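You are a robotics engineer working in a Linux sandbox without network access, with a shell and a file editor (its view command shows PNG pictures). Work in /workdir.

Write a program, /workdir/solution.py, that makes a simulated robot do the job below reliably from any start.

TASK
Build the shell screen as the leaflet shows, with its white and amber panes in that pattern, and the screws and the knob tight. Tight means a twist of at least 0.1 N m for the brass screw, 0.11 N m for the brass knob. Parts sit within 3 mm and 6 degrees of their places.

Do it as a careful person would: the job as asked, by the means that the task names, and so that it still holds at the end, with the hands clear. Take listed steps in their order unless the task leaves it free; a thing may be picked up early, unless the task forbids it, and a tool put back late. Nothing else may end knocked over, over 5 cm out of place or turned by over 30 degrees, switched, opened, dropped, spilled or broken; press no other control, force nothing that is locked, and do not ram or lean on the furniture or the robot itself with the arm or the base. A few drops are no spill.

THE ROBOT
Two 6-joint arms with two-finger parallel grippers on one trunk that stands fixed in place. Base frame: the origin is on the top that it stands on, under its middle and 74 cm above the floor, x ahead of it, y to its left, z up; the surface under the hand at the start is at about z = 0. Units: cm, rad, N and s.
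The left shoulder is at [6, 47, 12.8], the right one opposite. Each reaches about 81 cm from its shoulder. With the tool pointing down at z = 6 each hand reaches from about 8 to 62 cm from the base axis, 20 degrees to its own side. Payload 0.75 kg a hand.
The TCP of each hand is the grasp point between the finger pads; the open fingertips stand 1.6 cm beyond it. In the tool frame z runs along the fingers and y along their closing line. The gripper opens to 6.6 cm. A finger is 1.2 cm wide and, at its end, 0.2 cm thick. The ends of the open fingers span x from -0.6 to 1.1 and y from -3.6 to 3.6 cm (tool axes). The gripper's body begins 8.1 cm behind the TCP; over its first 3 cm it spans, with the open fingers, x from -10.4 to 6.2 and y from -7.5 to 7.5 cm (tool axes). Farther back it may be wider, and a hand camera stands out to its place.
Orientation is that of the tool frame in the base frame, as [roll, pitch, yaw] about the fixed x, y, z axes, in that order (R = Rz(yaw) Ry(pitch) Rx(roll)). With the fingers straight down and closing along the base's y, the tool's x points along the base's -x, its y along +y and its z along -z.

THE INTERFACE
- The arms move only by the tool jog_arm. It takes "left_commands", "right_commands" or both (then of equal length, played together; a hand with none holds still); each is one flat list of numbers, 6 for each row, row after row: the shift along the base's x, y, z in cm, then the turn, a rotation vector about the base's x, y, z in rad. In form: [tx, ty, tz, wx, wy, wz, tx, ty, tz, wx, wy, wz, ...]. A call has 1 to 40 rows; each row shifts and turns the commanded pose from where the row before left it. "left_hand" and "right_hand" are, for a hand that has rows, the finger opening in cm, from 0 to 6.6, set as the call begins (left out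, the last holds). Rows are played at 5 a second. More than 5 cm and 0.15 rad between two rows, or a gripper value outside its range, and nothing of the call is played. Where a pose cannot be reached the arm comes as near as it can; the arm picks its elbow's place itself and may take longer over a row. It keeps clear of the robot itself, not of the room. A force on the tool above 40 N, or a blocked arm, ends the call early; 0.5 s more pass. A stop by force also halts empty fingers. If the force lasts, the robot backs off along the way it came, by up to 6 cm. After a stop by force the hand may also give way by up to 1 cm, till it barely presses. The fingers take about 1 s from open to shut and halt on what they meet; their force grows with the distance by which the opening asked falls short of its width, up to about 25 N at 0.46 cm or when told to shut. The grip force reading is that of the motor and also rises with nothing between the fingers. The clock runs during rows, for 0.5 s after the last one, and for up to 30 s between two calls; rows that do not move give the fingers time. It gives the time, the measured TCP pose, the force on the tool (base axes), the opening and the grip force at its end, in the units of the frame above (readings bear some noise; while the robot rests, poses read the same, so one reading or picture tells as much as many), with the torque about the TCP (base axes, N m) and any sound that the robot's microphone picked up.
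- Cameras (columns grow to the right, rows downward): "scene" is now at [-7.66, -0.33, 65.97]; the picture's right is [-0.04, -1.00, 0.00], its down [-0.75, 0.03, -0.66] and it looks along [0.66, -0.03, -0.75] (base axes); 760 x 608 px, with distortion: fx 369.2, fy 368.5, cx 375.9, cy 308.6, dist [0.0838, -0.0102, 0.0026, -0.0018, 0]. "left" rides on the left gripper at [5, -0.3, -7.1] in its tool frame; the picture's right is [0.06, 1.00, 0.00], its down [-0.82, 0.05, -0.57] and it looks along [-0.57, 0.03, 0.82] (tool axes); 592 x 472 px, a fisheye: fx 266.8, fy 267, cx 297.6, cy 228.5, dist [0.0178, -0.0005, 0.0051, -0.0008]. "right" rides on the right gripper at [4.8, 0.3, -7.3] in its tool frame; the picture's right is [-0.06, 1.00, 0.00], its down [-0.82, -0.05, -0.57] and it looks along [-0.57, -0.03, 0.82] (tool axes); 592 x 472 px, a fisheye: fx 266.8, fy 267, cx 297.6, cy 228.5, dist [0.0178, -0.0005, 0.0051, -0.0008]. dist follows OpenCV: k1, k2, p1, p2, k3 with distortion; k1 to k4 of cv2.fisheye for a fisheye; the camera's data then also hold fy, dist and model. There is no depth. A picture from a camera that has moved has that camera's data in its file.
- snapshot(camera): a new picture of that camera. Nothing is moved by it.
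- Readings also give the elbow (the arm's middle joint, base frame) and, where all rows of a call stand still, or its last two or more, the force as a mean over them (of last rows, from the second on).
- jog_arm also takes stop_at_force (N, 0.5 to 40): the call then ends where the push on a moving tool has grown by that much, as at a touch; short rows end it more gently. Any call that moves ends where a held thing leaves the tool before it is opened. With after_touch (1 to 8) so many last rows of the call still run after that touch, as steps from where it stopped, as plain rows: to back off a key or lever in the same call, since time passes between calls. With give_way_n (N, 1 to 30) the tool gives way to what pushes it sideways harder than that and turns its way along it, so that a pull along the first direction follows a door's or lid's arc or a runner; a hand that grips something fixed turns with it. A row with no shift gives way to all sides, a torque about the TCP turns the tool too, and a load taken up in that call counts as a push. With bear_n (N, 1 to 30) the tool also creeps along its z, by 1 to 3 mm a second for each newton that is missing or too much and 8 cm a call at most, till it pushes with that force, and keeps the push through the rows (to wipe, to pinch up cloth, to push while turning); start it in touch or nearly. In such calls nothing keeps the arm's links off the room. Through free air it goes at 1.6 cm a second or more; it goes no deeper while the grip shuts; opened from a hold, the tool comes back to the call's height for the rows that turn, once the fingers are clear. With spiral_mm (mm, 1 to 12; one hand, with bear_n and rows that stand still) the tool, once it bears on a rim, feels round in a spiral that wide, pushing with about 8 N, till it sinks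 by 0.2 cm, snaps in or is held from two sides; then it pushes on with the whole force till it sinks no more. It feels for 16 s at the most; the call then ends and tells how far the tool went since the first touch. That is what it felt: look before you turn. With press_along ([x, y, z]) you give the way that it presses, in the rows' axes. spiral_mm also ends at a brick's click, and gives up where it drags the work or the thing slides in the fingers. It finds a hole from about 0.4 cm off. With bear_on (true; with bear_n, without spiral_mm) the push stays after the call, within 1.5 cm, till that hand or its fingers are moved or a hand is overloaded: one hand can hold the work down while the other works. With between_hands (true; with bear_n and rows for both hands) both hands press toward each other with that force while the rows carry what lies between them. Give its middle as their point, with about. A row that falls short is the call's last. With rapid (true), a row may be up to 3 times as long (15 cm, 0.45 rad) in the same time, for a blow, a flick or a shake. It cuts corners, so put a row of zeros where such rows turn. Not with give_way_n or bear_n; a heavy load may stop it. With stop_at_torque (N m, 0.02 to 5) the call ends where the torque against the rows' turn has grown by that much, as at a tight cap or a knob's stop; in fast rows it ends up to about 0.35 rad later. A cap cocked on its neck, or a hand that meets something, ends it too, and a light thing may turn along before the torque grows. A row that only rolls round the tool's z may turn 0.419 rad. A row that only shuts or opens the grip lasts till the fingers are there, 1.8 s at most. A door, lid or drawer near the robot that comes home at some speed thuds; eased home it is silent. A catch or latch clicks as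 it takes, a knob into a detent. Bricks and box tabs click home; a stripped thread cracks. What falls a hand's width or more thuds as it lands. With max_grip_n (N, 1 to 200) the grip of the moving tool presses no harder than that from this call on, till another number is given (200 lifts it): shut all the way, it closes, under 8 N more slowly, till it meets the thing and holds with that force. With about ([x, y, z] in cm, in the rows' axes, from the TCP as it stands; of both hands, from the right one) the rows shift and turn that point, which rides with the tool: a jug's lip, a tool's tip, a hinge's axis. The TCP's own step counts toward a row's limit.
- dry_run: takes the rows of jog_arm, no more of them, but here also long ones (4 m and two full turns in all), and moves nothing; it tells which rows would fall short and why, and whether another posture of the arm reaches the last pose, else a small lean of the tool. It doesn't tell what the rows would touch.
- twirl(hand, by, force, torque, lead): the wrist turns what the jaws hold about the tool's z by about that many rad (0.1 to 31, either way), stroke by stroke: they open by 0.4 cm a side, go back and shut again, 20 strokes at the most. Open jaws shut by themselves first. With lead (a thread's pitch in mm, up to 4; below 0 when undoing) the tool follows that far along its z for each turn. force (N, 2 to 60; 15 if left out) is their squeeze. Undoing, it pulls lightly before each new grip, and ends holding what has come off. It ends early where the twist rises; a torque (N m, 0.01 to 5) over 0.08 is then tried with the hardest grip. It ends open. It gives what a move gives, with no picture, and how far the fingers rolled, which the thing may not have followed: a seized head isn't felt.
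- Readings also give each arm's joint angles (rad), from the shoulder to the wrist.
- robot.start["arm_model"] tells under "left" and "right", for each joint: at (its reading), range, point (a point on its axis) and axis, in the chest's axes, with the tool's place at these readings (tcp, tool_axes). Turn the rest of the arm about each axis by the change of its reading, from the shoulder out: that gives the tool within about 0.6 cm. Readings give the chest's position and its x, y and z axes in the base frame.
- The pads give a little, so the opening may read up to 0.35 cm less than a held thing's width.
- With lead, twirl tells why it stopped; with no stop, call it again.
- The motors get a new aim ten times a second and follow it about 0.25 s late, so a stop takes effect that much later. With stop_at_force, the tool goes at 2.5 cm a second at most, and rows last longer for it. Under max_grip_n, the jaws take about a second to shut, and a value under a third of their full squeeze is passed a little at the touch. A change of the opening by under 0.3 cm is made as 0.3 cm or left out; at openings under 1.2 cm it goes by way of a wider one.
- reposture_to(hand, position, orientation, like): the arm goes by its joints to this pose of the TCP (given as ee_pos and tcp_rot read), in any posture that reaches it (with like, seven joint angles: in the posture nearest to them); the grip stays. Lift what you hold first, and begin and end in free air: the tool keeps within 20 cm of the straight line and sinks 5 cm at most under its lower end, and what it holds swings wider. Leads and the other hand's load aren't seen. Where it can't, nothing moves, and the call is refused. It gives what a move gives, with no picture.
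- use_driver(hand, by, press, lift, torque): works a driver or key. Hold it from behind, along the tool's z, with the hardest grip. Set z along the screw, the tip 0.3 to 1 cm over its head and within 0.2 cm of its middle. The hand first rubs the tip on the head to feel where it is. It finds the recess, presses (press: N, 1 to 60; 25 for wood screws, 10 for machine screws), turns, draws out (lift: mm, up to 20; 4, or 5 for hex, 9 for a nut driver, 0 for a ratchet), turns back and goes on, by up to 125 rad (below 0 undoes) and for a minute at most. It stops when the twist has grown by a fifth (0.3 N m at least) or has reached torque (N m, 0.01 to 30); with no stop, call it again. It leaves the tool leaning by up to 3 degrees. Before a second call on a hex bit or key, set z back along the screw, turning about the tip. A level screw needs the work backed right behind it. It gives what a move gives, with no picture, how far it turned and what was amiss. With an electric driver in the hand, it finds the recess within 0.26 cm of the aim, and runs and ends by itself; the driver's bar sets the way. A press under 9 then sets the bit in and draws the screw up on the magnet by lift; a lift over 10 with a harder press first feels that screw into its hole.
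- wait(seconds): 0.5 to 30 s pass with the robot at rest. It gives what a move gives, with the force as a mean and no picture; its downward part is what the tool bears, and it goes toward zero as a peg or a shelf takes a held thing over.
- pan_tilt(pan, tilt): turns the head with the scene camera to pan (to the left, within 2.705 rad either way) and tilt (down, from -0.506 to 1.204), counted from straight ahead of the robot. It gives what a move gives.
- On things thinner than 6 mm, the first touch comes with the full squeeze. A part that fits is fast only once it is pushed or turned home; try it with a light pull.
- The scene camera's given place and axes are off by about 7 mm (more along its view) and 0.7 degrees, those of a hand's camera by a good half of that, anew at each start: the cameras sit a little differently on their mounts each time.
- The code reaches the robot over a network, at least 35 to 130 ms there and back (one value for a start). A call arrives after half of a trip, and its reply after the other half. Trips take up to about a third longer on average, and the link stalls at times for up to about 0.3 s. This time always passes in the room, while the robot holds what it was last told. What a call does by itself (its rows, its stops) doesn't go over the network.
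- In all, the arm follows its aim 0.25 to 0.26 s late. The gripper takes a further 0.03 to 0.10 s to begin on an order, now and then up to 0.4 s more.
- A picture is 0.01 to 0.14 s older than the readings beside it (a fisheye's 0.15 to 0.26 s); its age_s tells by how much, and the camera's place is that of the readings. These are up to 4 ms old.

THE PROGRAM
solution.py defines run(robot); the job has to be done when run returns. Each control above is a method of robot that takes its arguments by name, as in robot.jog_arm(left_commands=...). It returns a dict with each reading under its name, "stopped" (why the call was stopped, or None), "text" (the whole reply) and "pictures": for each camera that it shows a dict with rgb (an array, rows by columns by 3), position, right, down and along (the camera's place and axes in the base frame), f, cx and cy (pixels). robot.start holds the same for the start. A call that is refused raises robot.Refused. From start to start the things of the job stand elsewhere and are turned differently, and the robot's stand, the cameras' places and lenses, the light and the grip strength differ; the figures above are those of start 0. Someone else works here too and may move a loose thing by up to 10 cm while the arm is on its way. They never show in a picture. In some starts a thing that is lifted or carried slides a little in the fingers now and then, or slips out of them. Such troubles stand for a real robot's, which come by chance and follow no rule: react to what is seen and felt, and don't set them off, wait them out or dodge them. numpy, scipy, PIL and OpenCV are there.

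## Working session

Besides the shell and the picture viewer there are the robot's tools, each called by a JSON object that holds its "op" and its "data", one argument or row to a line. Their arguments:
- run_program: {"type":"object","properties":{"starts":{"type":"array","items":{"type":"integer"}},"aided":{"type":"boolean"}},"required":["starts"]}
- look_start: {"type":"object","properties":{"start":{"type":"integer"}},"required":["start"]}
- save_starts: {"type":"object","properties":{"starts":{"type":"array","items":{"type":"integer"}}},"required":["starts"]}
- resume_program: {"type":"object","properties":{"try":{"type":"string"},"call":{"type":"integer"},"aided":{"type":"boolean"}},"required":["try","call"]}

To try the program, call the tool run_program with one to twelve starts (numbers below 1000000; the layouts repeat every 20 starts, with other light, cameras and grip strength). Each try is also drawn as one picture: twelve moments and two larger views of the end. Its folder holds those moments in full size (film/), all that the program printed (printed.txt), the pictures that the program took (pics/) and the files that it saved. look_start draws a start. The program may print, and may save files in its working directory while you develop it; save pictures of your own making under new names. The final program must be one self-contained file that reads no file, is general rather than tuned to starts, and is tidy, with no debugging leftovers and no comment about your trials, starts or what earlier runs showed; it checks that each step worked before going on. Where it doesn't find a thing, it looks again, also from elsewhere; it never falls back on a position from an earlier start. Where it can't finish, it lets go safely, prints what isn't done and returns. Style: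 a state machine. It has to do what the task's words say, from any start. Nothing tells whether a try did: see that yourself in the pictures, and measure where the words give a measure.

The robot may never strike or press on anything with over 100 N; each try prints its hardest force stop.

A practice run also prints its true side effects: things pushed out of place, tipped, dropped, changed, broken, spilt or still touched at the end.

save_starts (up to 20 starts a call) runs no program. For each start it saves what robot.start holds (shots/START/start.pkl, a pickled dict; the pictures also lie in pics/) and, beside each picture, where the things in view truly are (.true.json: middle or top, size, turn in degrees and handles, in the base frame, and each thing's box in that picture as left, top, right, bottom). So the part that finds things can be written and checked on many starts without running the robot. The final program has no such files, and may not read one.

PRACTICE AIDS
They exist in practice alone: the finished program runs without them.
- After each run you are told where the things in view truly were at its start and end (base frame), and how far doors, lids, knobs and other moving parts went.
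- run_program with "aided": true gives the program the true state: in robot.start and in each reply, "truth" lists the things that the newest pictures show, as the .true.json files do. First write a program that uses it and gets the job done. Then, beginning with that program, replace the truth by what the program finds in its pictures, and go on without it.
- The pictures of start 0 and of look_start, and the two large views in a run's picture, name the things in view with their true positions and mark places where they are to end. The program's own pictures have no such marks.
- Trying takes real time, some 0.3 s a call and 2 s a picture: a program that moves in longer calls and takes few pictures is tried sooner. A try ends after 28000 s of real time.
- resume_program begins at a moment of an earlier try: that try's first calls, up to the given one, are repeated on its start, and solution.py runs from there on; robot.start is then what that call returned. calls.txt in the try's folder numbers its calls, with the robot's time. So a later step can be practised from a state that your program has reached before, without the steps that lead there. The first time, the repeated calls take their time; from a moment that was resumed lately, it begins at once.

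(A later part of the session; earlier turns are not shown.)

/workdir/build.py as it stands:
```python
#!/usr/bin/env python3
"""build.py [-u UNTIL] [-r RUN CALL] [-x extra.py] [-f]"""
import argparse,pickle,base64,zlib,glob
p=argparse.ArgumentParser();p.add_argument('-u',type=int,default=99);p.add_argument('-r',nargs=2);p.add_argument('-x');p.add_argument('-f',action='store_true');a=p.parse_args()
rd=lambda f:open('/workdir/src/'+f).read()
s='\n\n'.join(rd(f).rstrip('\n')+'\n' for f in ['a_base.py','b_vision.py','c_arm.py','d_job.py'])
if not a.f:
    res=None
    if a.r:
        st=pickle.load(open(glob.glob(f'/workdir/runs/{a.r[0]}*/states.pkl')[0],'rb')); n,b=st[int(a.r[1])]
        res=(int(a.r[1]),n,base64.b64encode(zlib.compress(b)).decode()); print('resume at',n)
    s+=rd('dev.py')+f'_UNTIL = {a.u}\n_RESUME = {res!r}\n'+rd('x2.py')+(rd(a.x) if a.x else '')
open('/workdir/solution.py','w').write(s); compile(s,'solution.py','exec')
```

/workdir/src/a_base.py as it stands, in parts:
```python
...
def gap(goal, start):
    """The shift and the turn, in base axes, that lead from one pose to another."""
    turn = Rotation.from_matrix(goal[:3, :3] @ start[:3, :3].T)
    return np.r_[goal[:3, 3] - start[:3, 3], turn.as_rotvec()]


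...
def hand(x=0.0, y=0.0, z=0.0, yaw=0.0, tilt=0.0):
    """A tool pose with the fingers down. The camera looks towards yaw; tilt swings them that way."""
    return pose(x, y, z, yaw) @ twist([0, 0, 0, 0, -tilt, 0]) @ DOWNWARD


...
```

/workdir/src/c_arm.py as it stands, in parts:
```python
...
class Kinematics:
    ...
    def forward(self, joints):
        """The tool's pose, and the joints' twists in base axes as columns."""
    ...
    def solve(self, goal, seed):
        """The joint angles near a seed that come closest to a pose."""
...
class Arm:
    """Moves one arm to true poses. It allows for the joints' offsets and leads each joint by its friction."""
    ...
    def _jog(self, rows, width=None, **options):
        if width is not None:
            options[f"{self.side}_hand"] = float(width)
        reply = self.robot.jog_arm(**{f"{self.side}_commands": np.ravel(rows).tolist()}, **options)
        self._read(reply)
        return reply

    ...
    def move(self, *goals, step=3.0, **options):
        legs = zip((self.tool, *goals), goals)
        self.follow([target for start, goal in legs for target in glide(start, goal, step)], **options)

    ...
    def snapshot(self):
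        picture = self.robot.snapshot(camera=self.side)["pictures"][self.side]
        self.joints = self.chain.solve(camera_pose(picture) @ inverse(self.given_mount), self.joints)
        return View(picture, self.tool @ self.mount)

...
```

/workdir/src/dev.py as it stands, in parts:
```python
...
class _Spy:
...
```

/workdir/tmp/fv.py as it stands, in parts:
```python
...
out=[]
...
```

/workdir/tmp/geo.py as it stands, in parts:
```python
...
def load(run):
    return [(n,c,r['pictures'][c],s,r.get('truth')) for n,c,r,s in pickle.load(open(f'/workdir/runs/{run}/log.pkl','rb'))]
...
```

View /workdir/tmp/a.png

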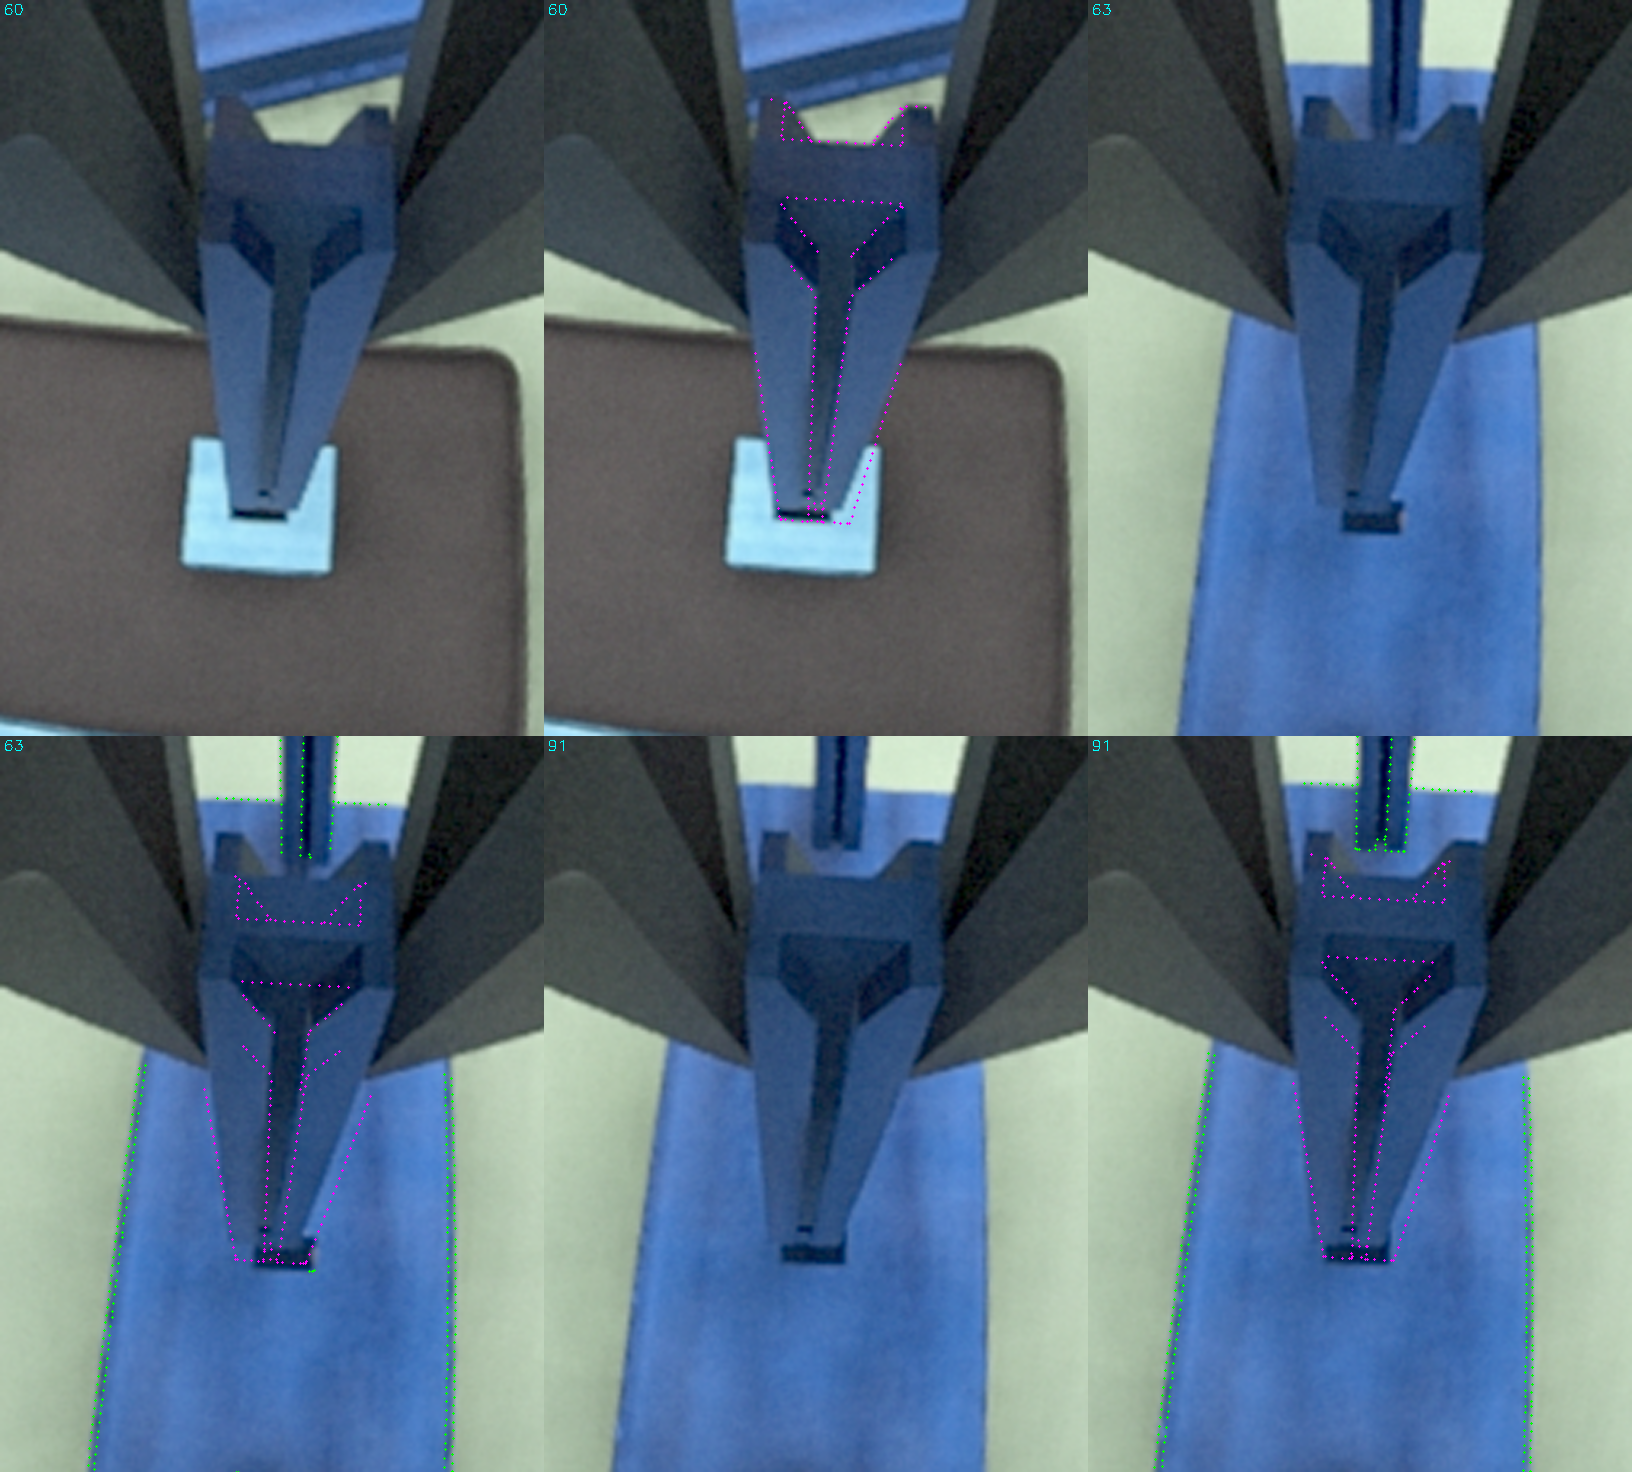

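```bash
cd /workdir; sed -i 's/im=cv2.imdecode(q\[.rgb.\],1)\[...,::-1\].copy()/im=cv2.imdecode(q["rgb"],1).copy()/' tmp/fv.py; cat > src/x3.py <<'E'
def run(robot):
    robot = _Spy(robot); out = []
    for side in ('left',):
        a = Arm(robot, side); F = Arm.FRICTION
        for g in (hand(20, 12, 24, .2),):
            cmd = a.aim
            def to(q, n=1, hold=1, tag=''):
                nonlocal cmd
                q0 = a.chain.solve(cmd, a.joints); rows = []
                for k in range(n):
                    new = a.chain.forward(q0 + (q - q0) * (k + 1) / n)[0]; rows.append(gap(new, cmd)); cmd = new
                r = a._jog(rows + [np.zeros(6)] * hold)
                out.append((tag, q.copy(), a.joints.copy(), r[side + '_ft_force']))
            g = hand(22, 3, 23, .2)
            q = a.chain.solve(g, a.joints); to(q, 12, tag='go')
            for k in range(2): to(q, 1, 10, 'wait')
            for m in list(np.arange(0, 2.01, .2)) + list(np.arange(1.8, -2.01, -.2)) + list(np.arange(-1.8, 2.01, .2)): to(q + m * F, tag='stair')
            for k in range(2): to(q + 2 * F, 1, 10, 'wait')
            for n in (1, 3, 6):
                for m in (-2, 1.5, -1.5, 3, -3, 2): to(q + m * F, n, tag='jump%d' % n)
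            for j in range(6):
                for m in (-2, 2): e = np.ones(6) * 2; e[j] = m; to(q + e * F, 2, tag='one%d' % j)
    _pk.dump((q, out), open('j.pkl', 'wb'))
E
./build.py -x x3.py
```

```text
(no output)
```

{"op": "run_program", "data": {
  "starts": [0],
  "aided": true
}}

```text
start 0: the program crashed; ended at 71 s after 60 calls; force stops 0; side effects: none; picture: runs/009_start0/film.png
truly, at the start (base frame, cm): screen frame middle [34.3, 2.7, 8.4], turned -4.0 degrees; white pane middle [24.2, 33.4, 3.4], turned -100.0 degrees; amber pane middle [36.1, 31.3, 3.4], turned -100.0 degrees; white pane middle [28.2, 32.7, 3.4], turned -100.0 degrees; amber pane middle [40.0, 30.6, 3.4], turned -100.0 degrees; white pane middle [32.1, 32.0, 3.4], turned -100.0 degrees; amber pane middle [43.9, 29.9, 3.4], turned -100.0 degrees; grooved post middle [26.2, 21.9, 8.3], turned -100.0 degrees; grooved post middle [38.0, 19.8, 8.3], turned -100.0 degrees; cross bar middle [35.1, -28.7, 1.2], turned -94.0 degrees; cross bar middle [30.3, -28.1, 1.2], turned -103.0 degrees; cross bar middle [25.6, -27.4, 1.2], turned -96.0 degrees; top rail middle [34.0, -21.7, 1.9], turned -8.0 degrees; brass screw middle [41.7, -35.8, 1.4], turned -98.0 degrees; brass screw middle [41.3, -39.3, 1.4], turned -98.0 degrees; brass knob middle [42.0, -29.6, 1.8], turned -98.0 degrees
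truly, at the end (base frame, cm): screen frame middle [34.3, 2.7, 8.4], turned -4.0 degrees; white pane middle [24.2, 33.4, 3.4], turned -100.0 degrees; amber pane middle [36.1, 31.3, 3.4], turned -100.0 degrees; white pane middle [28.2, 32.7, 3.4], turned -100.0 degrees; amber pane middle [40.0, 30.6, 3.4], turned -100.0 degrees; white pane middle [32.1, 32.0, 3.4], turned -100.0 degrees; amber pane middle [43.9, 29.9, 3.4], turned -100.0 degrees; grooved post middle [26.2, 21.9, 8.3], turned -100.0 degrees; grooved post middle [38.0, 19.8, 8.3], turned -100.0 degrees; cross bar middle [35.1, -28.7, 1.2], turned -94.0 degrees; cross bar middle [30.3, -28.1, 1.2], turned -103.0 degrees; cross bar middle [25.6, -27.4, 1.2], turned -96.0 degrees; top rail middle [34.0, -21.7, 1.9], turned -8.0 degrees; brass screw middle [41.7, -35.8, 1.4], turned -98.0 degrees; brass screw middle [41.3, -39.3, 1.4], turned -98.0 degrees; brass knob middle [42.0, -29.6, 1.8], turned -98.0 degrees
Traceback (most recent call last):
  File "solution.py", line 1219, in run
    for m in (-2, 1.5, -1.5, 3, -3, 2): to(q + m * F, n, tag='jump%d' % n)
                                        ~~^^^^^^^^^^^^^^^^^^^^^^^^^^^^^^^^
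  File "solution.py", line 1211, in to
    r = a._jog(rows + [np.zeros(6)] * hold)
  File "solution.py", line 575, in _jog
    reply = self.robot.jog_arm(**{f"{self.side}_commands": np.ravel(rows).tolist()}, **options)
  File "solution.py", line 1111, in call
    r = f(**kw); _N[0] += 1
Refused: row 1 steps farther than a row can; nothing moved
```

```bash
cd /workdir; python3 - <<'E'
import pickle,numpy as np
np.set_printoptions(precision=1,suppress=True,linewidth=200,floatmode='fixed',formatter={'float':lambda x:f'{x:6.1f}'})
q,out=pickle.load(open('runs/009_start0/j.pkl','rb')); print(q)
for t,c,m,f in out: print(f'{t:6s}',f'{(c-q)[1]/.018:5.1f}','pos',(m-q)*1e3,'lag',(c-m)*1e3)
E
```

```text
Traceback (most recent call last):
  File "<stdin>", line 3, in <module>
FileNotFoundError: [Errno 2] No such file or directory: 'runs/009_start0/j.pkl'
```

```bash
cd /workdir; sed -i 's/for n in (1, 3, 6):/for n in (3, 8):/; s/to(q + e \* F, 2,/to(q + e * F, 3,/' src/x3.py; ./build.py -x x3.py
```

```text
(no output)
```

{"op": "run_program", "data": {
  "starts": [0],
  "aided": true
}}

```text
start 0: the program ran to its end; ended at 108 s after 80 calls; force stops 0; side effects: none; picture: runs/010_start0/film.png
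truly, at the start (base frame, cm): screen frame middle [34.3, 2.7, 8.4], turned -4.0 degrees; white pane middle [24.2, 33.4, 3.4], turned -100.0 degrees; amber pane middle [36.1, 31.3, 3.4], turned -100.0 degrees; white pane middle [28.2, 32.7, 3.4], turned -100.0 degrees; amber pane middle [40.0, 30.6, 3.4], turned -100.0 degrees; white pane middle [32.1, 32.0, 3.4], turned -100.0 degrees; amber pane middle [43.9, 29.9, 3.4], turned -100.0 degrees; grooved post middle [26.2, 21.9, 8.3], turned -100.0 degrees; grooved post middle [38.0, 19.8, 8.3], turned -100.0 degrees; cross bar middle [35.1, -28.7, 1.2], turned -94.0 degrees; cross bar middle [30.3, -28.1, 1.2], turned -103.0 degrees; cross bar middle [25.6, -27.4, 1.2], turned -96.0 degrees; top rail middle [34.0, -21.7, 1.9], turned -8.0 degrees; brass screw middle [41.7, -35.8, 1.4], turned -98.0 degrees; brass screw middle [41.3, -39.3, 1.4], turned -98.0 degrees; brass knob middle [42.0, -29.6, 1.8], turned -98.0 degrees
truly, at the end (base frame, cm): screen frame middle [34.3, 2.7, 8.4], turned -4.0 degrees; white pane middle [24.2, 33.4, 3.4], turned -100.0 degrees; amber pane middle [36.1, 31.3, 3.4], turned -100.0 degrees; white pane middle [28.2, 32.7, 3.4], turned -100.0 degrees; amber pane middle [40.0, 30.6, 3.4], turned -100.0 degrees; white pane middle [32.1, 32.0, 3.4], turned -100.0 degrees; amber pane middle [43.9, 29.9, 3.4], turned -100.0 degrees; grooved post middle [26.2, 21.9, 8.3], turned -100.0 degrees; grooved post middle [38.0, 19.8, 8.3], turned -100.0 degrees; cross bar middle [35.1, -28.7, 1.2], turned -94.0 degrees; cross bar middle [30.3, -28.1, 1.2], turned -103.0 degrees; cross bar middle [25.6, -27.4, 1.2], turned -96.0 degrees; top rail middle [34.0, -21.7, 1.9], turned -8.0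 degrees; brass screw middle [41.7, -35.8, 1.4], turned -98.0 degrees; brass screw middle [41.3, -39.3, 1.4], turned -98.0 degrees; brass knob middle [42.0, -29.6, 1.8], turned -98.0 degrees
```

```bash
cd /workdir; python3 - <<'E'
import pickle,numpy as np
np.set_printoptions(precision=1,suppress=True,linewidth=200,floatmode='fixed',formatter={'float':lambda x:f'{x:5.1f}'})
q,out=pickle.load(open('runs/010_start0/j.pkl','rb')); print(q)
for t,c,m,f in out: print(f'{t:5s}',f'{(c-q)[1]/.018:4.1f}',(m-q)*1e3,(c-m)*1e3)
E
```

```text
[  1.2   0.4   1.0   0.0   1.7   1.4]
go     0.0 [  0.6 -12.8  10.5  -7.5  -2.3   1.9] [ -0.6  12.8 -10.5   7.5   2.3  -1.9]
wait   0.0 [  1.7 -12.5   8.6  -9.2  -3.1   0.7] [ -1.7  12.5  -8.6   9.2   3.1  -0.7]
wait   0.0 [  1.6 -10.6   4.6 -10.0  -2.1   0.5] [ -1.6  10.6  -4.6  10.0   2.1  -0.5]
stair  0.0 [  1.7 -10.1   3.5 -10.1  -1.5   0.5] [ -1.7  10.1  -3.5  10.1   1.5  -0.5]
stair  0.2 [  2.4  -9.2   6.0  -8.5  -1.7   1.6] [ -1.7  12.8  -3.8   9.1   3.1  -0.6]
stair  0.4 [  3.2  -1.5   3.1  -9.0  10.8   2.4] [ -1.8   8.7   1.3  10.2  -8.0  -0.4]
stair  0.6 [  3.4   4.8   2.6  -8.0  12.2   2.7] [ -1.2   6.0   4.0   9.8  -8.0   0.3]
stair  0.8 [  4.2   5.8   2.7  -7.9  10.1   3.5] [ -1.2   8.6   6.1  10.3  -4.5   0.5]
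stair  1.0 [  5.0   8.5   3.6  -8.0  14.6   6.3] [ -1.3   9.5   7.4  11.0  -7.6  -1.3]
stair  1.2 [  5.5   9.7   7.9  -8.5  13.1   6.8] [ -1.0  11.9   5.3  12.1  -4.7  -0.8]
stair  1.4 [  6.9  15.6   8.6  -7.7  15.8   8.3] [ -1.7   9.6   6.8  11.9  -6.0  -1.3]
stair  1.6 [  9.5  21.5  12.0  -8.6  13.3  10.8] [ -3.5   7.3   5.6  13.4  -2.1  -2.8]
stair  1.8 [  9.4  24.4  12.2  -7.3  15.4  10.9] [ -2.8   8.0   7.6  12.7  -2.8  -1.9]
stair  2.0 [ 12.2  25.6  13.5  -7.4  15.0  13.7] [ -4.8  10.4   8.5  13.4  -1.0  -3.7]
stair  1.8 [ 12.1  27.1  14.1  -6.1  18.2  13.7] [ -5.5   5.3   5.7  11.5  -5.6  -4.7]
stair  1.6 [ 12.3  27.9  12.5  -6.4  20.9  13.9] [ -6.4   0.9   5.1  11.2  -9.7  -5.9]
stair  1.4 [ 11.5  27.7  11.7  -6.1  19.9  13.1] [ -6.3  -2.5   3.7  10.3 -10.1  -6.1]
stair  1.2 [  9.6  27.0  12.0  -6.9  10.0  11.2] [ -5.2  -5.4   1.2  10.5  -1.6  -5.2]
stair  1.0 [  9.4  28.3   8.5  -7.2  15.3  12.9] [ -5.7 -10.3   2.5  10.2  -8.3  -7.9]
stair  0.8 [  9.0  27.5   8.3  -6.9  14.3  12.5] [ -6.0 -13.1   0.5   9.3  -8.7  -8.5]
stair  0.6 [  8.8  26.9   7.9  -8.7  13.1  12.1] [ -6.6 -16.1  -1.3  10.5  -8.9  -9.1]
stair  0.4 [  7.2  26.0  -1.8  -7.4  13.7  10.7] [ -5.7 -18.8   6.2   8.6 -10.9  -8.7]
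stair  0.2 [  7.0  26.4  -3.3  -7.4  14.9  10.5] [ -6.3 -22.8   5.5   8.0 -13.5  -9.5]
stair  0.0 [  7.5  22.1  -1.9 -10.6   3.1   2.5] [ -7.5 -22.1   1.9  10.6  -3.1  -2.5]
stair -0.2 [  7.4  21.8  -1.7 -10.6   3.2   2.4] [ -8.1 -25.4  -0.5  10.0  -4.6  -3.4]
stair -0.4 [  7.1  20.0  -1.6 -12.3   2.7   3.9] [ -8.6 -27.2  -2.8  11.1  -5.5  -5.9]
stair -0.6 [  6.3  18.9  -5.9 -12.6   3.0   3.0] [ -8.5 -29.7  -0.7  10.8  -7.2  -6.0]
stair -0.8 [  5.9  11.5  -9.5 -12.6  -0.3   2.5] [ -8.9 -25.9   0.7  10.2  -5.3  -6.5]
stair -1.0 [  3.0  10.9 -13.2 -12.1   0.9  -0.4] [ -6.7 -28.9   2.2   9.1  -7.9  -4.6]
stair -1.2 [  2.4   5.9 -12.6 -13.2  -0.9  -1.3] [ -6.8 -27.5  -0.6   9.6  -7.5  -4.7]
stair -1.4 [  0.7   3.9 -14.6 -14.7  -0.2  -3.2] [ -5.9 -29.1  -0.8  10.5  -9.6  -3.8]
stair -1.6 [  0.3  -1.7 -16.3 -16.6  -7.4  -4.1] [ -6.2 -27.1  -1.3  11.8  -3.8  -3.9]
stair -1.8 [ -0.1  -2.4 -19.6 -15.0  -7.2  -4.3] [ -6.6 -30.0  -0.2   9.6  -5.4  -4.7]
stair -2.0 [ -0.9  -3.2 -25.7 -16.1  -6.6  -3.5] [ -6.5 -32.8   3.7  10.1  -7.4  -6.5]
stair -1.8 [ -0.2  -4.8 -24.7 -17.8  -8.1  -3.1] [ -6.5 -27.6   4.9  12.4  -4.5  -5.9]
stair -1.6 [ -0.1  -4.2 -26.3 -17.8  -7.1  -3.0] [ -5.8 -24.6   8.7  13.0  -4.1  -5.0]
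stair -1.4 [  0.3  -3.1 -29.2 -13.8  -4.8  -3.9] [ -5.5 -22.1  13.8   9.6  -5.0  -3.1]
stair -1.2 [ -0.6  -6.8 -22.6 -11.9  -6.3  -4.4] [ -3.8 -14.8   9.4   8.3  -2.1  -1.6]
stair -1.0 [ -0.3  -4.1 -27.7 -12.8   2.0  -4.2] [ -3.4 -13.9  16.7   9.8  -9.0  -0.8]
stair -0.8 [  0.2  -4.6 -22.8 -13.3   0.6  -3.8] [ -3.2  -9.8  14.0  10.9  -6.2  -0.2]
stair -0.6 [  2.0  -3.9 -15.3 -11.9  -3.4  -1.6] [ -4.2  -6.9   8.7  10.1  -0.8  -1.4]
stair -0.4 [  2.9  -6.2  -8.4 -12.5   2.0  -0.7] [ -4.4  -1.0   4.0  11.3  -4.8  -1.3]
stair -0.2 [  1.9  -5.6  -0.6 -11.0  -2.1  -1.4] [ -2.6   2.0  -1.6  10.4   0.7   0.4]
stair  0.0 [  2.9  -5.5   0.6 -10.8   1.7   0.7] [ -2.9   5.5  -0.6  10.8  -1.7  -0.7]
stair  0.2 [  3.7  -3.8  -1.7 -11.1   4.3   2.4] [ -2.9   7.4   3.9  11.7  -2.9  -1.4]
stair  0.4 [  3.4   1.9  -0.9  -9.0  11.4   2.5] [ -1.9   5.3   5.3  10.2  -8.6  -0.5]
stair  0.6 [  3.7   1.7   1.4  -8.6   6.4   3.0] [ -1.5   9.1   5.2  10.4  -2.2   0.0]
stair  0.8 [  4.7   5.9  -0.2  -9.6  10.6   3.8] [ -1.7   8.5   9.0  12.0  -5.0   0.2]
stair  1.0 [  5.2   5.7   3.9  -9.7   7.8   4.2] [ -1.5  12.3   7.1  12.7  -0.8   0.8]
stair  1.2 [  7.5  10.4   6.4  -8.9   9.8   8.8] [ -3.1  11.2   6.8  12.5  -1.4  -2.8]
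stair  1.4 [  8.7  16.4  10.9  -9.4  10.4   9.9] [ -3.5   8.8   4.5  13.6  -0.6  -2.9]
stair  1.6 [ 10.6  19.9  11.6 -10.0  11.2  11.7] [ -4.6   8.9   6.0  14.8  -0.0  -3.7]
stair  1.8 [  9.9  21.1  15.9  -9.0  12.9  11.2] [ -3.2  11.3   3.9  14.4  -0.3  -2.2]
stair  2.0 [ 10.9  24.2  20.1  -9.9  12.4  12.1] [ -3.5  11.8   1.9  15.9   1.6  -2.1]
wait   2.0 [ 10.6  23.5  25.1  -8.0   9.5  12.1] [ -3.2  12.5  -3.1  14.0   4.5  -2.1]
wait   2.0 [ 10.4  26.2  22.6  -6.5  12.5  12.0] [ -3.0   9.8  -0.6  12.5   1.5  -2.0]
jump3 -2.0 [ -0.7   0.5 -32.3 -10.9   2.3  -0.3] [ -6.7 -36.5  10.3   4.9 -16.3  -9.7]
jump3  1.5 [  8.9  17.0   8.9  -7.0  10.1  12.4] [ -3.3  10.0   7.6  11.5   0.4  -4.9]
jump3 -1.5 [  2.6   8.2 -24.7 -14.5   3.7  -0.4] [ -8.2 -35.2   8.2  10.0 -14.2  -7.1]
jump3  3.0 [ 11.8  46.8  17.4  -3.2  26.7  14.5] [ -0.7   7.2  15.6  12.2  -5.7   0.5]
jump3 -3.0 [ -3.2 -12.3 -50.7 -14.2  -2.5  -9.1] [ -7.9 -41.7  17.7   5.2 -18.5  -5.9]
jump3  2.0 [ 11.8  27.0   5.9  -5.1  19.5  15.5] [ -4.4   9.0  16.1  11.1  -5.5  -5.5]
jump8 -2.0 [ -3.9  -4.4 -23.1 -14.0  -6.7  -9.1] [ -3.5 -31.6   1.1   8.0  -7.3  -0.9]
jump8  1.5 [ 10.7  12.2  11.8  -7.5   6.9   8.2] [ -5.2  14.8   4.7  12.0   3.6  -0.7]
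jump8 -1.5 [  4.7   1.9 -15.4 -16.2  -1.6   0.4] [-10.2 -28.9  -1.1  11.7  -8.9  -7.9]
jump8  3.0 [ 12.9  41.7  23.4  -4.9  21.6  12.5] [ -1.8  12.3   9.6  13.9  -0.6   2.5]
jump8 -3.0 [ -2.9 -18.7 -42.1 -19.3 -11.7  -9.0] [ -8.2 -35.3   9.1  10.3  -9.3  -6.0]
jump8  2.0 [  6.2  18.9  21.7  -5.7  11.7   3.9] [  1.2  17.1   0.3  11.7   2.3   6.1]
one0   2.0 [ -2.9  26.9  23.6  -5.6  15.9   5.7] [ -4.5   9.1  -1.6  11.6  -1.9   4.3]
one0   2.0 [  7.1  27.7  25.7  -5.0  13.1  13.9] [  0.3   8.3  -3.7  11.0   0.9  -3.9]
one1  -2.0 [  9.4  -1.5  18.0  -5.0  19.7  13.2] [ -2.0 -34.5   4.0  11.0  -5.7  -3.2]
one1   2.0 [  9.8  33.1  13.9  -5.7  24.4  13.4] [ -2.4   2.9   8.1  11.7 -10.4  -3.4]
one2   2.0 [ 10.4  31.5 -18.8  -6.7  21.3  14.0] [ -3.0   4.5  -3.2  12.7  -7.3  -4.0]
one2   2.0 [ 10.7  36.0  -8.6  -6.5  26.8  12.2] [ -3.3  -0.0  30.6  12.5 -12.8  -2.2]
one3   2.0 [ 10.2  35.7   7.1  -9.9  22.0  13.4] [ -2.8   0.3  14.9   3.9  -8.0  -3.4]
one3   2.0 [ 10.0  37.5   9.2  -5.6  22.8  11.6] [ -2.6  -1.5  12.8  11.6  -8.8  -1.6]
one4   2.0 [  9.8  36.5  11.5  -2.6  -0.4  11.9] [ -2.4  -0.5  10.5   8.6 -13.6  -1.9]
one4   2.0 [ 10.9  37.5  18.8  -6.1  10.1  12.5] [ -3.5  -1.5   3.2  12.1   3.9  -2.5]
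one5   2.0 [ 10.6  36.2  24.3  -3.8   9.3  -5.5] [ -3.2  -0.2  -2.3   9.8   4.7  -4.5]
one5   2.0 [ 10.6  37.4  22.9  -3.3  11.6   5.5] [ -3.2  -1.4  -0.9   9.3   2.4   4.5]
```

```bash
cd /workdir; cat > src/x3.py <<'E'
def run(robot):
    robot = _Spy(robot); np.set_printoptions(precision=3)
    a = Arm(robot, 'left')
    def show(tag, r): print(tag, r['time_s'], r['left_ee_pos'], r['left_tcp_rot'], r['left_joint angles'], r['left_ft_force'])
    a.move(hand(22, 3, 23, .2)); show('go', robot.last)
    for k in range(6): show('zero', a._jog(np.zeros((1, 6))))
    for k in range(4): show('wait', robot.wait(seconds=1))
    for k in range(3): print(robot.snapshot(camera='left')['pictures']['left']['position'])
    for k in range(3): show('zero', a._jog(np.zeros((5, 6))))
    for ax in (2, 0, 1):
        for k in range(14): show('-ax%d' % ax, a._jog(-np.eye(6)[[ax]] * .15))
        for k in range(14): show('+ax%d' % ax, a._jog(np.eye(6)[[ax]] * .15))
E
./build.py -x x3.py
```

```text
(no output)
```

{"op": "run_program", "data": {
  "starts": [0],
  "aided": true
}}

```text
start 0: the program ran to its end; ended at 89 s after 101 calls; force stops 0; side effects: none; picture: runs/011_start0/film.png
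truly, at the start (base frame, cm): screen frame middle [34.3, 2.7, 8.4], turned -4.0 degrees; white pane middle [24.2, 33.4, 3.4], turned -100.0 degrees; amber pane middle [36.1, 31.3, 3.4], turned -100.0 degrees; white pane middle [28.2, 32.7, 3.4], turned -100.0 degrees; amber pane middle [40.0, 30.6, 3.4], turned -100.0 degrees; white pane middle [32.1, 32.0, 3.4], turned -100.0 degrees; amber pane middle [43.9, 29.9, 3.4], turned -100.0 degrees; grooved post middle [26.2, 21.9, 8.3], turned -100.0 degrees; grooved post middle [38.0, 19.8, 8.3], turned -100.0 degrees; cross bar middle [35.1, -28.7, 1.2], turned -94.0 degrees; cross bar middle [30.3, -28.1, 1.2], turned -103.0 degrees; cross bar middle [25.6, -27.4, 1.2], turned -96.0 degrees; top rail middle [34.0, -21.7, 1.9], turned -8.0 degrees; brass screw middle [41.7, -35.8, 1.4], turned -98.0 degrees; brass screw middle [41.3, -39.3, 1.4], turned -98.0 degrees; brass knob middle [42.0, -29.6, 1.8], turned -98.0 degrees
truly, at the end (base frame, cm): screen frame middle [34.3, 2.7, 8.4], turned -4.0 degrees; white pane middle [24.2, 33.4, 3.4], turned -100.0 degrees; amber pane middle [36.1, 31.3, 3.4], turned -100.0 degrees; white pane middle [28.2, 32.7, 3.4], turned -100.0 degrees; amber pane middle [40.0, 30.6, 3.4], turned -100.0 degrees; white pane middle [32.1, 32.0, 3.4], turned -100.0 degrees; amber pane middle [43.9, 29.9, 3.4], turned -100.0 degrees; grooved post middle [26.2, 21.9, 8.3], turned -100.0 degrees; grooved post middle [38.0, 19.8, 8.3], turned -100.0 degrees; cross bar middle [35.1, -28.7, 1.2], turned -94.0 degrees; cross bar middle [30.3, -28.1, 1.2], turned -103.0 degrees; cross bar middle [25.6, -27.4, 1.2], turned -96.0 degrees; top rail middle [34.0, -21.7, 1.9], turned -8.0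 degrees; brass screw middle [41.7, -35.8, 1.4], turned -98.0 degrees; brass screw middle [41.3, -39.3, 1.4], turned -98.0 degrees; brass knob middle [42.0, -29.6, 1.8], turned -98.0 degrees
 [21.96, 1.68, 22.7] [3.133, 0.004, -2.944] [1.234, 0.464, 0.0, 0.915, -0.003, 1.772, 1.429] [-5.3, 15.7, -8.4]
-ax1 73.1 [21.94, 1.55, 22.75] [3.133, 0.004, -2.944] [1.236, 0.471, 0.0, 0.901, -0.003, 1.777, 1.431] [-5.8, 17.2, -8.7]
-ax1 73.9 [21.9, 1.37, 22.76] [3.133, 0.004, -2.944] [1.237, 0.48, 0.0, 0.887, -0.003, 1.784, 1.433] [-5.7, 17.6, -9.0]
-ax1 74.8 [21.9, 1.19, 22.76] [3.133, 0.004, -2.944] [1.239, 0.487, 0.0, 0.874, -0.003, 1.789, 1.435] [-5.5, 17.6, -8.3]
-ax1 75.6 [21.87, 1.11, 22.67] [3.131, 0.004, -2.944] [1.239, 0.49, 0.0, 0.873, -0.003, 1.789, 1.435] [-5.7, 16.6, -7.9]
-ax1 76.4 [21.86, 1.01, 22.68] [3.133, 0.004, -2.944] [1.241, 0.496, 0.0, 0.864, -0.003, 1.791, 1.436] [-5.9, 17.9, -10.1]
-ax1 77.3 [21.86, 0.79, 22.72] [3.133, 0.004, -2.944] [1.241, 0.504, 0.0, 0.848, -0.003, 1.798, 1.436] [-4.9, 17.6, -8.5]
+ax1 78.1 [21.87, 0.75, 22.74] [3.133, 0.004, -2.944] [1.243, 0.506, 0.0, 0.843, -0.003, 1.799, 1.436] [0.1, 2.5, 1.3]
+ax1 78.9 [21.86, 0.76, 22.7] [3.131, 0.004, -2.944] [1.243, 0.508, 0.0, 0.843, -0.003, 1.799, 1.436] [3.3, -8.1, 6.5]
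+ax1 79.7 [21.82, 0.9, 22.2] [3.119, 0.002, -2.944] [1.243, 0.508, 0.0, 0.86, -0.003, 1.794, 1.436] [4.9, -13.2, 8.2]
+ax1 80.6 [21.81, 0.98, 21.85] [3.114, 0.0, -2.944] [1.243, 0.508, 0.0, 0.873, -0.003, 1.791, 1.436] [5.6, -15.2, 6.9]
+ax1 81.4 [21.74, 1.13, 21.32] [3.101, 0.0, -2.945] [1.243, 0.504, 0.0, 0.895, -0.003, 1.78, 1.436] [6.2, -19.5, 6.5]
+ax1 82.2 [21.71, 1.2, 21.37] [3.103, 0.0, -2.945] [1.241, 0.501, 0.0, 0.901, -0.003, 1.778, 1.436] [7.1, -19.4, 7.3]
+ax1 83.0 [21.69, 1.37, 21.36] [3.101, 0.0, -2.945] [1.241, 0.492, 0.0, 0.913, -0.003, 1.775, 1.436] [5.4, -19.1, 6.7]
+ax1 83.9 [21.76, 1.46, 21.32] [3.101, 0.0, -2.945] [1.239, 0.49, 0.0, 0.92, -0.003, 1.772, 1.435] [5.7, -19.2, 6.0]
+ax1 84.7 [21.76, 1.63, 21.34] [3.103, 0.0, -2.945] [1.237, 0.48, 0.0, 0.934, -0.003, 1.765, 1.435] [5.5, -19.5, 7.5]
+ax1 85.5 [21.78, 1.8, 21.42] [3.103, 0.0, -2.945] [1.237, 0.475, 0.0, 0.941, -0.003, 1.763, 1.433] [6.9, -18.8, 5.9]
+ax1 86.3 [21.75, 1.87, 21.39] [3.103, 0.0, -2.945] [1.236, 0.471, 0.0, 0.949, -0.003, 1.759, 1.433] [6.2, -18.6, 6.3]
+ax1 87.3 [21.75, 2.05, 21.44] [3.103, 0.0, -2.945] [1.236, 0.463, 0.0, 0.962, -0.003, 1.756, 1.431] [5.6, -18.2, 6.2]
+ax1 88.1 [21.79, 2.27, 21.45] [3.103, 0.0, -2.945] [1.234, 0.454, 0.0, 0.976, -0.003, 1.751, 1.429] [3.9, -16.3, 4.4]
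+ax1 88.9 [21.79, 2.46, 21.45] [3.103, 0.0, -2.945] [1.232, 0.445, 0.0, 0.988, -0.003, 1.747, 1.428] [6.1, -17.6, 7.5]
```

```bash
cd /workdir; cat runs/011_start0/printed.txt | tr -d ',' | head -75
```

```text
   #1 left -> (22.003.0023.00|0.0-0.011.5) err [-0.23 -0.07 -0.34|0.5 -0.1 -0.1] F [-5.2 16.1 -8.0] w 6.59 
go 2.0 [21.77 2.93 22.66] [3.133 0.003 -2.944] [1.229 0.407 0.0 1.007 -0.003 1.735 1.426] [-5.2 16.1 -8.0]
zero 2.8 [21.77 2.91 22.68] [3.133 0.003 -2.944] [1.229 0.408 0.0 1.007 -0.003 1.735 1.426] [-5.0 15.2 -7.4]
zero 3.7 [21.76 2.89 22.69] [3.133 0.003 -2.944] [1.229 0.408 0.0 1.005 -0.003 1.737 1.426] [-4.6 13.6 -6.9]
zero 4.5 [21.76 2.88 22.7] [3.133 0.003 -2.944] [1.229 0.408 0.0 1.005 -0.003 1.737 1.426] [-4.3 13.7 -6.5]
zero 5.3 [21.79 2.87 22.73] [3.135 0.003 -2.944] [1.229 0.408 0.0 1.004 -0.003 1.737 1.426] [-4.2 12.7 -5.7]
zero 6.2 [21.79 2.86 22.74] [3.135 0.003 -2.944] [1.229 0.408 0.0 1.004 -0.003 1.737 1.426] [-2.9 10.7 -5.0]
zero 7.0 [21.78 2.85 22.75] [3.135 0.003 -2.944] [1.229 0.408 0.0 1.004 -0.003 1.737 1.426] [-3.1 10.8 -4.8]
wait 8.6 [21.78 2.83 22.75] [3.135 0.003 -2.944] [1.23 0.41 0.0 1.002 -0.003 1.737 1.426] [-2.1 9.6 -3.9]
wait 10.2 [21.77 2.83 22.74] [3.135 0.003 -2.944] [1.23 0.41 0.0 1.0 -0.003 1.737 1.426] [-2.8 9.6 -3.6]
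wait 11.9 [21.77 2.82 22.74] [3.135 0.003 -2.944] [1.23 0.41 0.0 1.0 -0.003 1.737 1.426] [-1.2 7.6 -3.3]
wait 13.5 [21.76 2.81 22.74] [3.135 0.003 -2.944] [1.23 0.41 0.0 1.0 -0.003 1.737 1.426] [-1.9 7.5 -3.1]
[16.91  1.52 29.89]
[16.91  1.52 29.89]
[16.91  1.52 29.89]
zero 15.5 [21.76 2.8 22.73] [3.135 0.003 -2.944] [1.23 0.412 0.0 0.998 -0.003 1.738 1.426] [-1.8 5.1 -2.0]
zero 17.1 [21.75 2.79 22.73] [3.135 0.003 -2.944] [1.23 0.412 0.0 0.998 -0.003 1.738 1.426] [-1.9 4.9 -1.6]
zero 18.8 [21.75 2.78 22.72] [3.134 0.004 -2.946] [1.23 0.412 0.0 0.998 -0.003 1.738 1.426] [-1.2 4.8 -1.9]
-ax2 19.6 [21.75 2.73 22.63] [3.135 0.004 -2.944] [1.23 0.412 0.0 1.002 -0.003 1.735 1.426] [2.5 -6.1 6.4]
-ax2 20.4 [21.76 2.7 22.49] [3.135 0.004 -2.944] [1.23 0.412 0.0 1.005 -0.003 1.73 1.426] [1.7 -6.0 6.2]
-ax2 21.3 [21.76 2.7 22.44] [3.135 0.004 -2.944] [1.23 0.412 0.0 1.007 -0.003 1.728 1.426] [1.8 -5.7 6.0]
-ax2 22.1 [21.74 2.73 22.01] [3.129 0.004 -2.944] [1.23 0.414 0.0 1.021 -0.003 1.719 1.426] [3.4 -8.2 5.9]
-ax2 22.9 [21.73 2.74 21.97] [3.129 0.004 -2.944] [1.23 0.414 0.0 1.023 -0.003 1.717 1.426] [0.5 -2.1 3.2]
-ax2 23.8 [21.74 2.67 21.94] [3.131 0.004 -2.944] [1.23 0.414 0.0 1.025 -0.003 1.714 1.426] [2.4 -7.3 6.0]
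-ax2 24.7 [21.77 2.64 21.86] [3.133 0.004 -2.945] [1.23 0.414 0.0 1.026 -0.003 1.71 1.426] [2.2 -6.9 6.2]
-ax2 25.5 [21.77 2.62 21.49] [3.131 0.004 -2.945] [1.23 0.414 0.0 1.038 -0.003 1.7 1.426] [2.0 -8.1 6.0]
-ax2 26.3 [21.79 2.63 21.39] [3.131 0.004 -2.945] [1.23 0.414 0.0 1.042 -0.003 1.696 1.426] [2.6 -8.4 5.2]
-ax2 27.2 [21.78 2.69 21.04] [3.126 0.002 -2.944] [1.23 0.414 0.0 1.052 -0.003 1.691 1.426] [1.9 -9.4 6.5]
-ax2 28.0 [21.77 2.69 20.89] [3.126 0.002 -2.944] [1.23 0.414 0.0 1.058 -0.003 1.686 1.426] [2.7 -8.9 4.9]
-ax2 28.8 [21.79 2.68 20.7] [3.124 0.002 -2.944] [1.23 0.414 0.0 1.065 -0.003 1.681 1.426] [2.4 -8.5 5.4]
-ax2 29.6 [21.78 2.66 20.45] [3.124 0.002 -2.944] [1.23 0.414 0.0 1.072 -0.003 1.674 1.426] [3.4 -9.8 6.5]
-ax2 30.5 [21.78 2.72 20.18] [3.121 0.002 -2.944] [1.23 0.414 0.0 1.082 -0.003 1.667 1.426] [3.8 -10.9 6.9]
+ax2 31.3 [21.78 2.73 20.16] [3.121 0.002 -2.944] [1.23 0.414 0.0 1.082 -0.003 1.667 1.426] [4.0 -10.1 5.3]
+ax2 32.1 [21.76 2.8 20.18] [3.117 0.002 -2.944] [1.23 0.414 0.0 1.084 -0.003 1.67 1.426] [-2.3 5.4 -5.9]
+ax2 32.9 [21.74 2.85 20.29] [3.115 0.0 -2.944] [1.23 0.412 0.0 1.08 -0.003 1.676 1.426] [-3.6 8.8 -7.4]
+ax2 33.8 [21.72 2.88 20.34] [3.114 0.0 -2.944] [1.23 0.412 0.0 1.079 -0.003 1.679 1.426] [-3.5 9.4 -6.7]
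+ax2 34.6 [21.74 2.9 20.62] [3.115 0.0 -2.944] [1.23 0.412 0.0 1.07 -0.003 1.686 1.426] [-3.3 9.0 -7.0]
+ax2 35.4 [21.72 2.88 20.76] [3.117 0.002 -2.944] [1.23 0.412 0.0 1.065 -0.003 1.689 1.426] [-3.2 8.1 -7.2]
+ax2 36.2 [21.74 2.85 21.02] [3.119 0.002 -2.944] [1.23 0.412 0.0 1.056 -0.003 1.696 1.426] [-3.9 9.6 -6.2]
+ax2 37.1 [21.75 2.86 21.22] [3.119 0.002 -2.944] [1.23 0.412 0.0 1.049 -0.003 1.702 1.426] [-3.8 10.0 -7.5]
+ax2 37.9 [21.77 2.82 21.51] [3.124 0.002 -2.944] [1.23 0.412 0.0 1.038 -0.003 1.709 1.426] [-4.2 11.5 -7.1]
+ax2 38.7 [21.77 2.8 21.78] [3.127 0.002 -2.944] [1.23 0.412 0.0 1.03 -0.003 1.714 1.426] [-5.0 13.0 -7.6]
+ax2 39.6 [21.79 2.84 21.94] [3.124 0.002 -2.945] [1.23 0.412 0.0 1.025 -0.003 1.721 1.426] [-4.8 12.0 -8.5]
+ax2 40.4 [21.78 2.84 22.2] [3.127 0.002 -2.944] [1.23 0.412 0.0 1.016 -0.003 1.728 1.426] [-4.7 13.0 -8.5]
+ax2 41.2 [21.78 2.83 22.48] [3.129 0.004 -2.945] [1.23 0.412 0.0 1.007 -0.003 1.735 1.426] [-6.2 14.9 -7.2]
+ax2 42.0 [21.75 2.87 22.62] [3.128 0.003 -2.944] [1.23 0.412 0.0 1.002 -0.003 1.74 1.426] [-4.6 14.0 -8.3]
-ax0 42.9 [21.76 2.86 22.64] [3.13 0.003 -2.944] [1.23 0.412 0.0 1.0 -0.003 1.74 1.426] [-2.2 7.5 -4.3]
-ax0 43.7 [21.69 2.85 22.63] [3.13 0.003 -2.944] [1.23 0.412 0.0 1.0 -0.003 1.74 1.428] [-1.0 5.5 -1.5]
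-ax0 44.5 [21.5 2.79 22.63] [3.13 0.003 -2.944] [1.236 0.412 0.0 1.0 -0.003 1.74 1.431] [0.6 1.5 -0.2]
-ax0 45.4 [21.29 2.7 22.61] [3.127 0.003 -2.944] [1.241 0.412 0.0 1.002 -0.003 1.74 1.436] [3.9 -8.8 6.3]
-ax0 46.2 [21.13 2.71 22.39] [3.124 0.002 -2.944] [1.243 0.412 0.0 1.009 -0.003 1.738 1.438] [4.4 -10.1 5.9]
-ax0 47.0 [21.02 2.71 22.24] [3.12 0.002 -2.945] [1.246 0.412 0.0 1.014 -0.003 1.735 1.442] [3.9 -10.2 6.0]
-ax0 47.9 [20.89 2.66 22.23] [3.12 0.002 -2.945] [1.248 0.412 0.0 1.014 -0.003 1.735 1.443] [3.9 -10.4 5.6]
-ax0 48.7 [20.87 2.66 22.22] [3.12 0.002 -2.945] [1.248 0.412 0.0 1.016 -0.003 1.735 1.445] [2.7 -7.9 3.6]
-ax0 49.5 [20.68 2.65 22.17] [3.119 0.002 -2.944] [1.253 0.412 0.0 1.018 -0.003 1.735 1.449] [4.8 -11.9 6.7]
-ax0 50.3 [20.57 2.66 22.02] [3.115 0.002 -2.944] [1.255 0.412 0.0 1.023 -0.003 1.733 1.452] [5.6 -12.7 6.1]
-ax0 51.2 [20.36 2.59 21.94] [3.115 0.002 -2.944] [1.26 0.412 0.0 1.026 -0.003 1.731 1.456] [5.0 -12.9 6.3]
-ax0 52.3 [20.27 2.62 21.9] [3.114 0.002 -2.945] [1.262 0.412 0.0 1.028 -0.003 1.731 1.457] [5.4 -14.3 6.2]
-ax0 53.1 [20.02 2.52 21.8] [3.114 0.002 -2.945] [1.267 0.41 0.0 1.031 -0.003 1.728 1.463] [5.7 -12.9 5.6]
-ax0 53.9 [19.82 2.52 21.6] [3.11 0.002 -2.944] [1.271 0.41 0.0 1.038 -0.003 1.724 1.468] [5.0 -15.0 5.5]
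+ax0 54.7 [19.81 2.52 21.6] [3.108 0.002 -2.944] [1.272 0.41 0.0 1.04 -0.003 1.724 1.468] [3.0 -8.9 2.6]
+ax0 55.6 [19.91 2.58 21.61] [3.11 0.002 -2.944] [1.269 0.41 0.0 1.04 -0.003 1.724 1.464] [2.6 -11.2 3.5]
+ax0 56.5 [20.03 2.59 21.61] [3.11 0.002 -2.944] [1.267 0.41 0.0 1.04 -0.003 1.724 1.463] [0.3 -2.9 -1.3]
+ax0 57.3 [20.14 2.65 21.62] [3.11 0.002 -2.944] [1.264 0.408 0.0 1.04 -0.003 1.724 1.461] [-0.2 -1.9 -2.6]
+ax0 58.1 [20.35 2.72 21.68] [3.11 0.002 -2.944] [1.258 0.408 0.0 1.038 -0.003 1.726 1.456] [-2.1 6.4 -6.9]
+ax0 59.0 [20.44 2.66 21.92] [3.115 0.002 -2.944] [1.258 0.408 0.0 1.031 -0.003 1.728 1.454] [-3.6 9.0 -6.8]
+ax0 59.8 [20.64 2.72 22.05] [3.117 0.001 -2.945] [1.253 0.408 0.0 1.026 -0.003 1.73 1.45] [-3.3 9.7 -8.4]
+ax0 60.7 [20.81 2.75 22.18] [3.119 0.001 -2.945] [1.25 0.408 0.0 1.025 -0.003 1.731 1.445] [-3.6 10.2 -7.0]
+ax0 61.5 [20.88 2.74 22.29] [3.122 0.002 -2.945] [1.248 0.408 0.0 1.019 -0.003 1.733 1.443] [-2.7 9.3 -6.6]
+ax0 62.3 [21.05 2.74 22.34] [3.124 0.002 -2.944] [1.244 0.408 0.0 1.018 -0.003 1.733 1.44] [-4.2 11.6 -6.9]
+ax0 63.2 [21.18 2.77 22.42] [3.126 0.002 -2.944] [1.243 0.408 0.0 1.014 -0.003 1.733 1.436] [-4.7 12.5 -8.0]
+ax0 64.0 [21.32 2.82 22.52] [3.128 0.004 -2.944] [1.239 0.408 0.0 1.011 -0.003 1.735 1.435] [-5.6 13.3 -7.0]
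+ax0 64.8 [21.44 2.81 22.54] [3.13 0.004 -2.944] [1.236 0.408 0.0 1.009 -0.003 1.737 1.433] [-4.4 11.2 -5.4]
+ax0 65.7 [21.59 2.87 22.53] [3.13 0.004 -2.944] [1.232 0.41 0.0 1.009 -0.003 1.737 1.429] [-3.8 12.9 -5.5]
-ax1 66.5 [21.67 2.77 22.7] [3.133 0.004 -2.944] [1.232 0.412 0.0 0.998 -0.003 1.738 1.429] [-5.9 16.2 -8.7]
```

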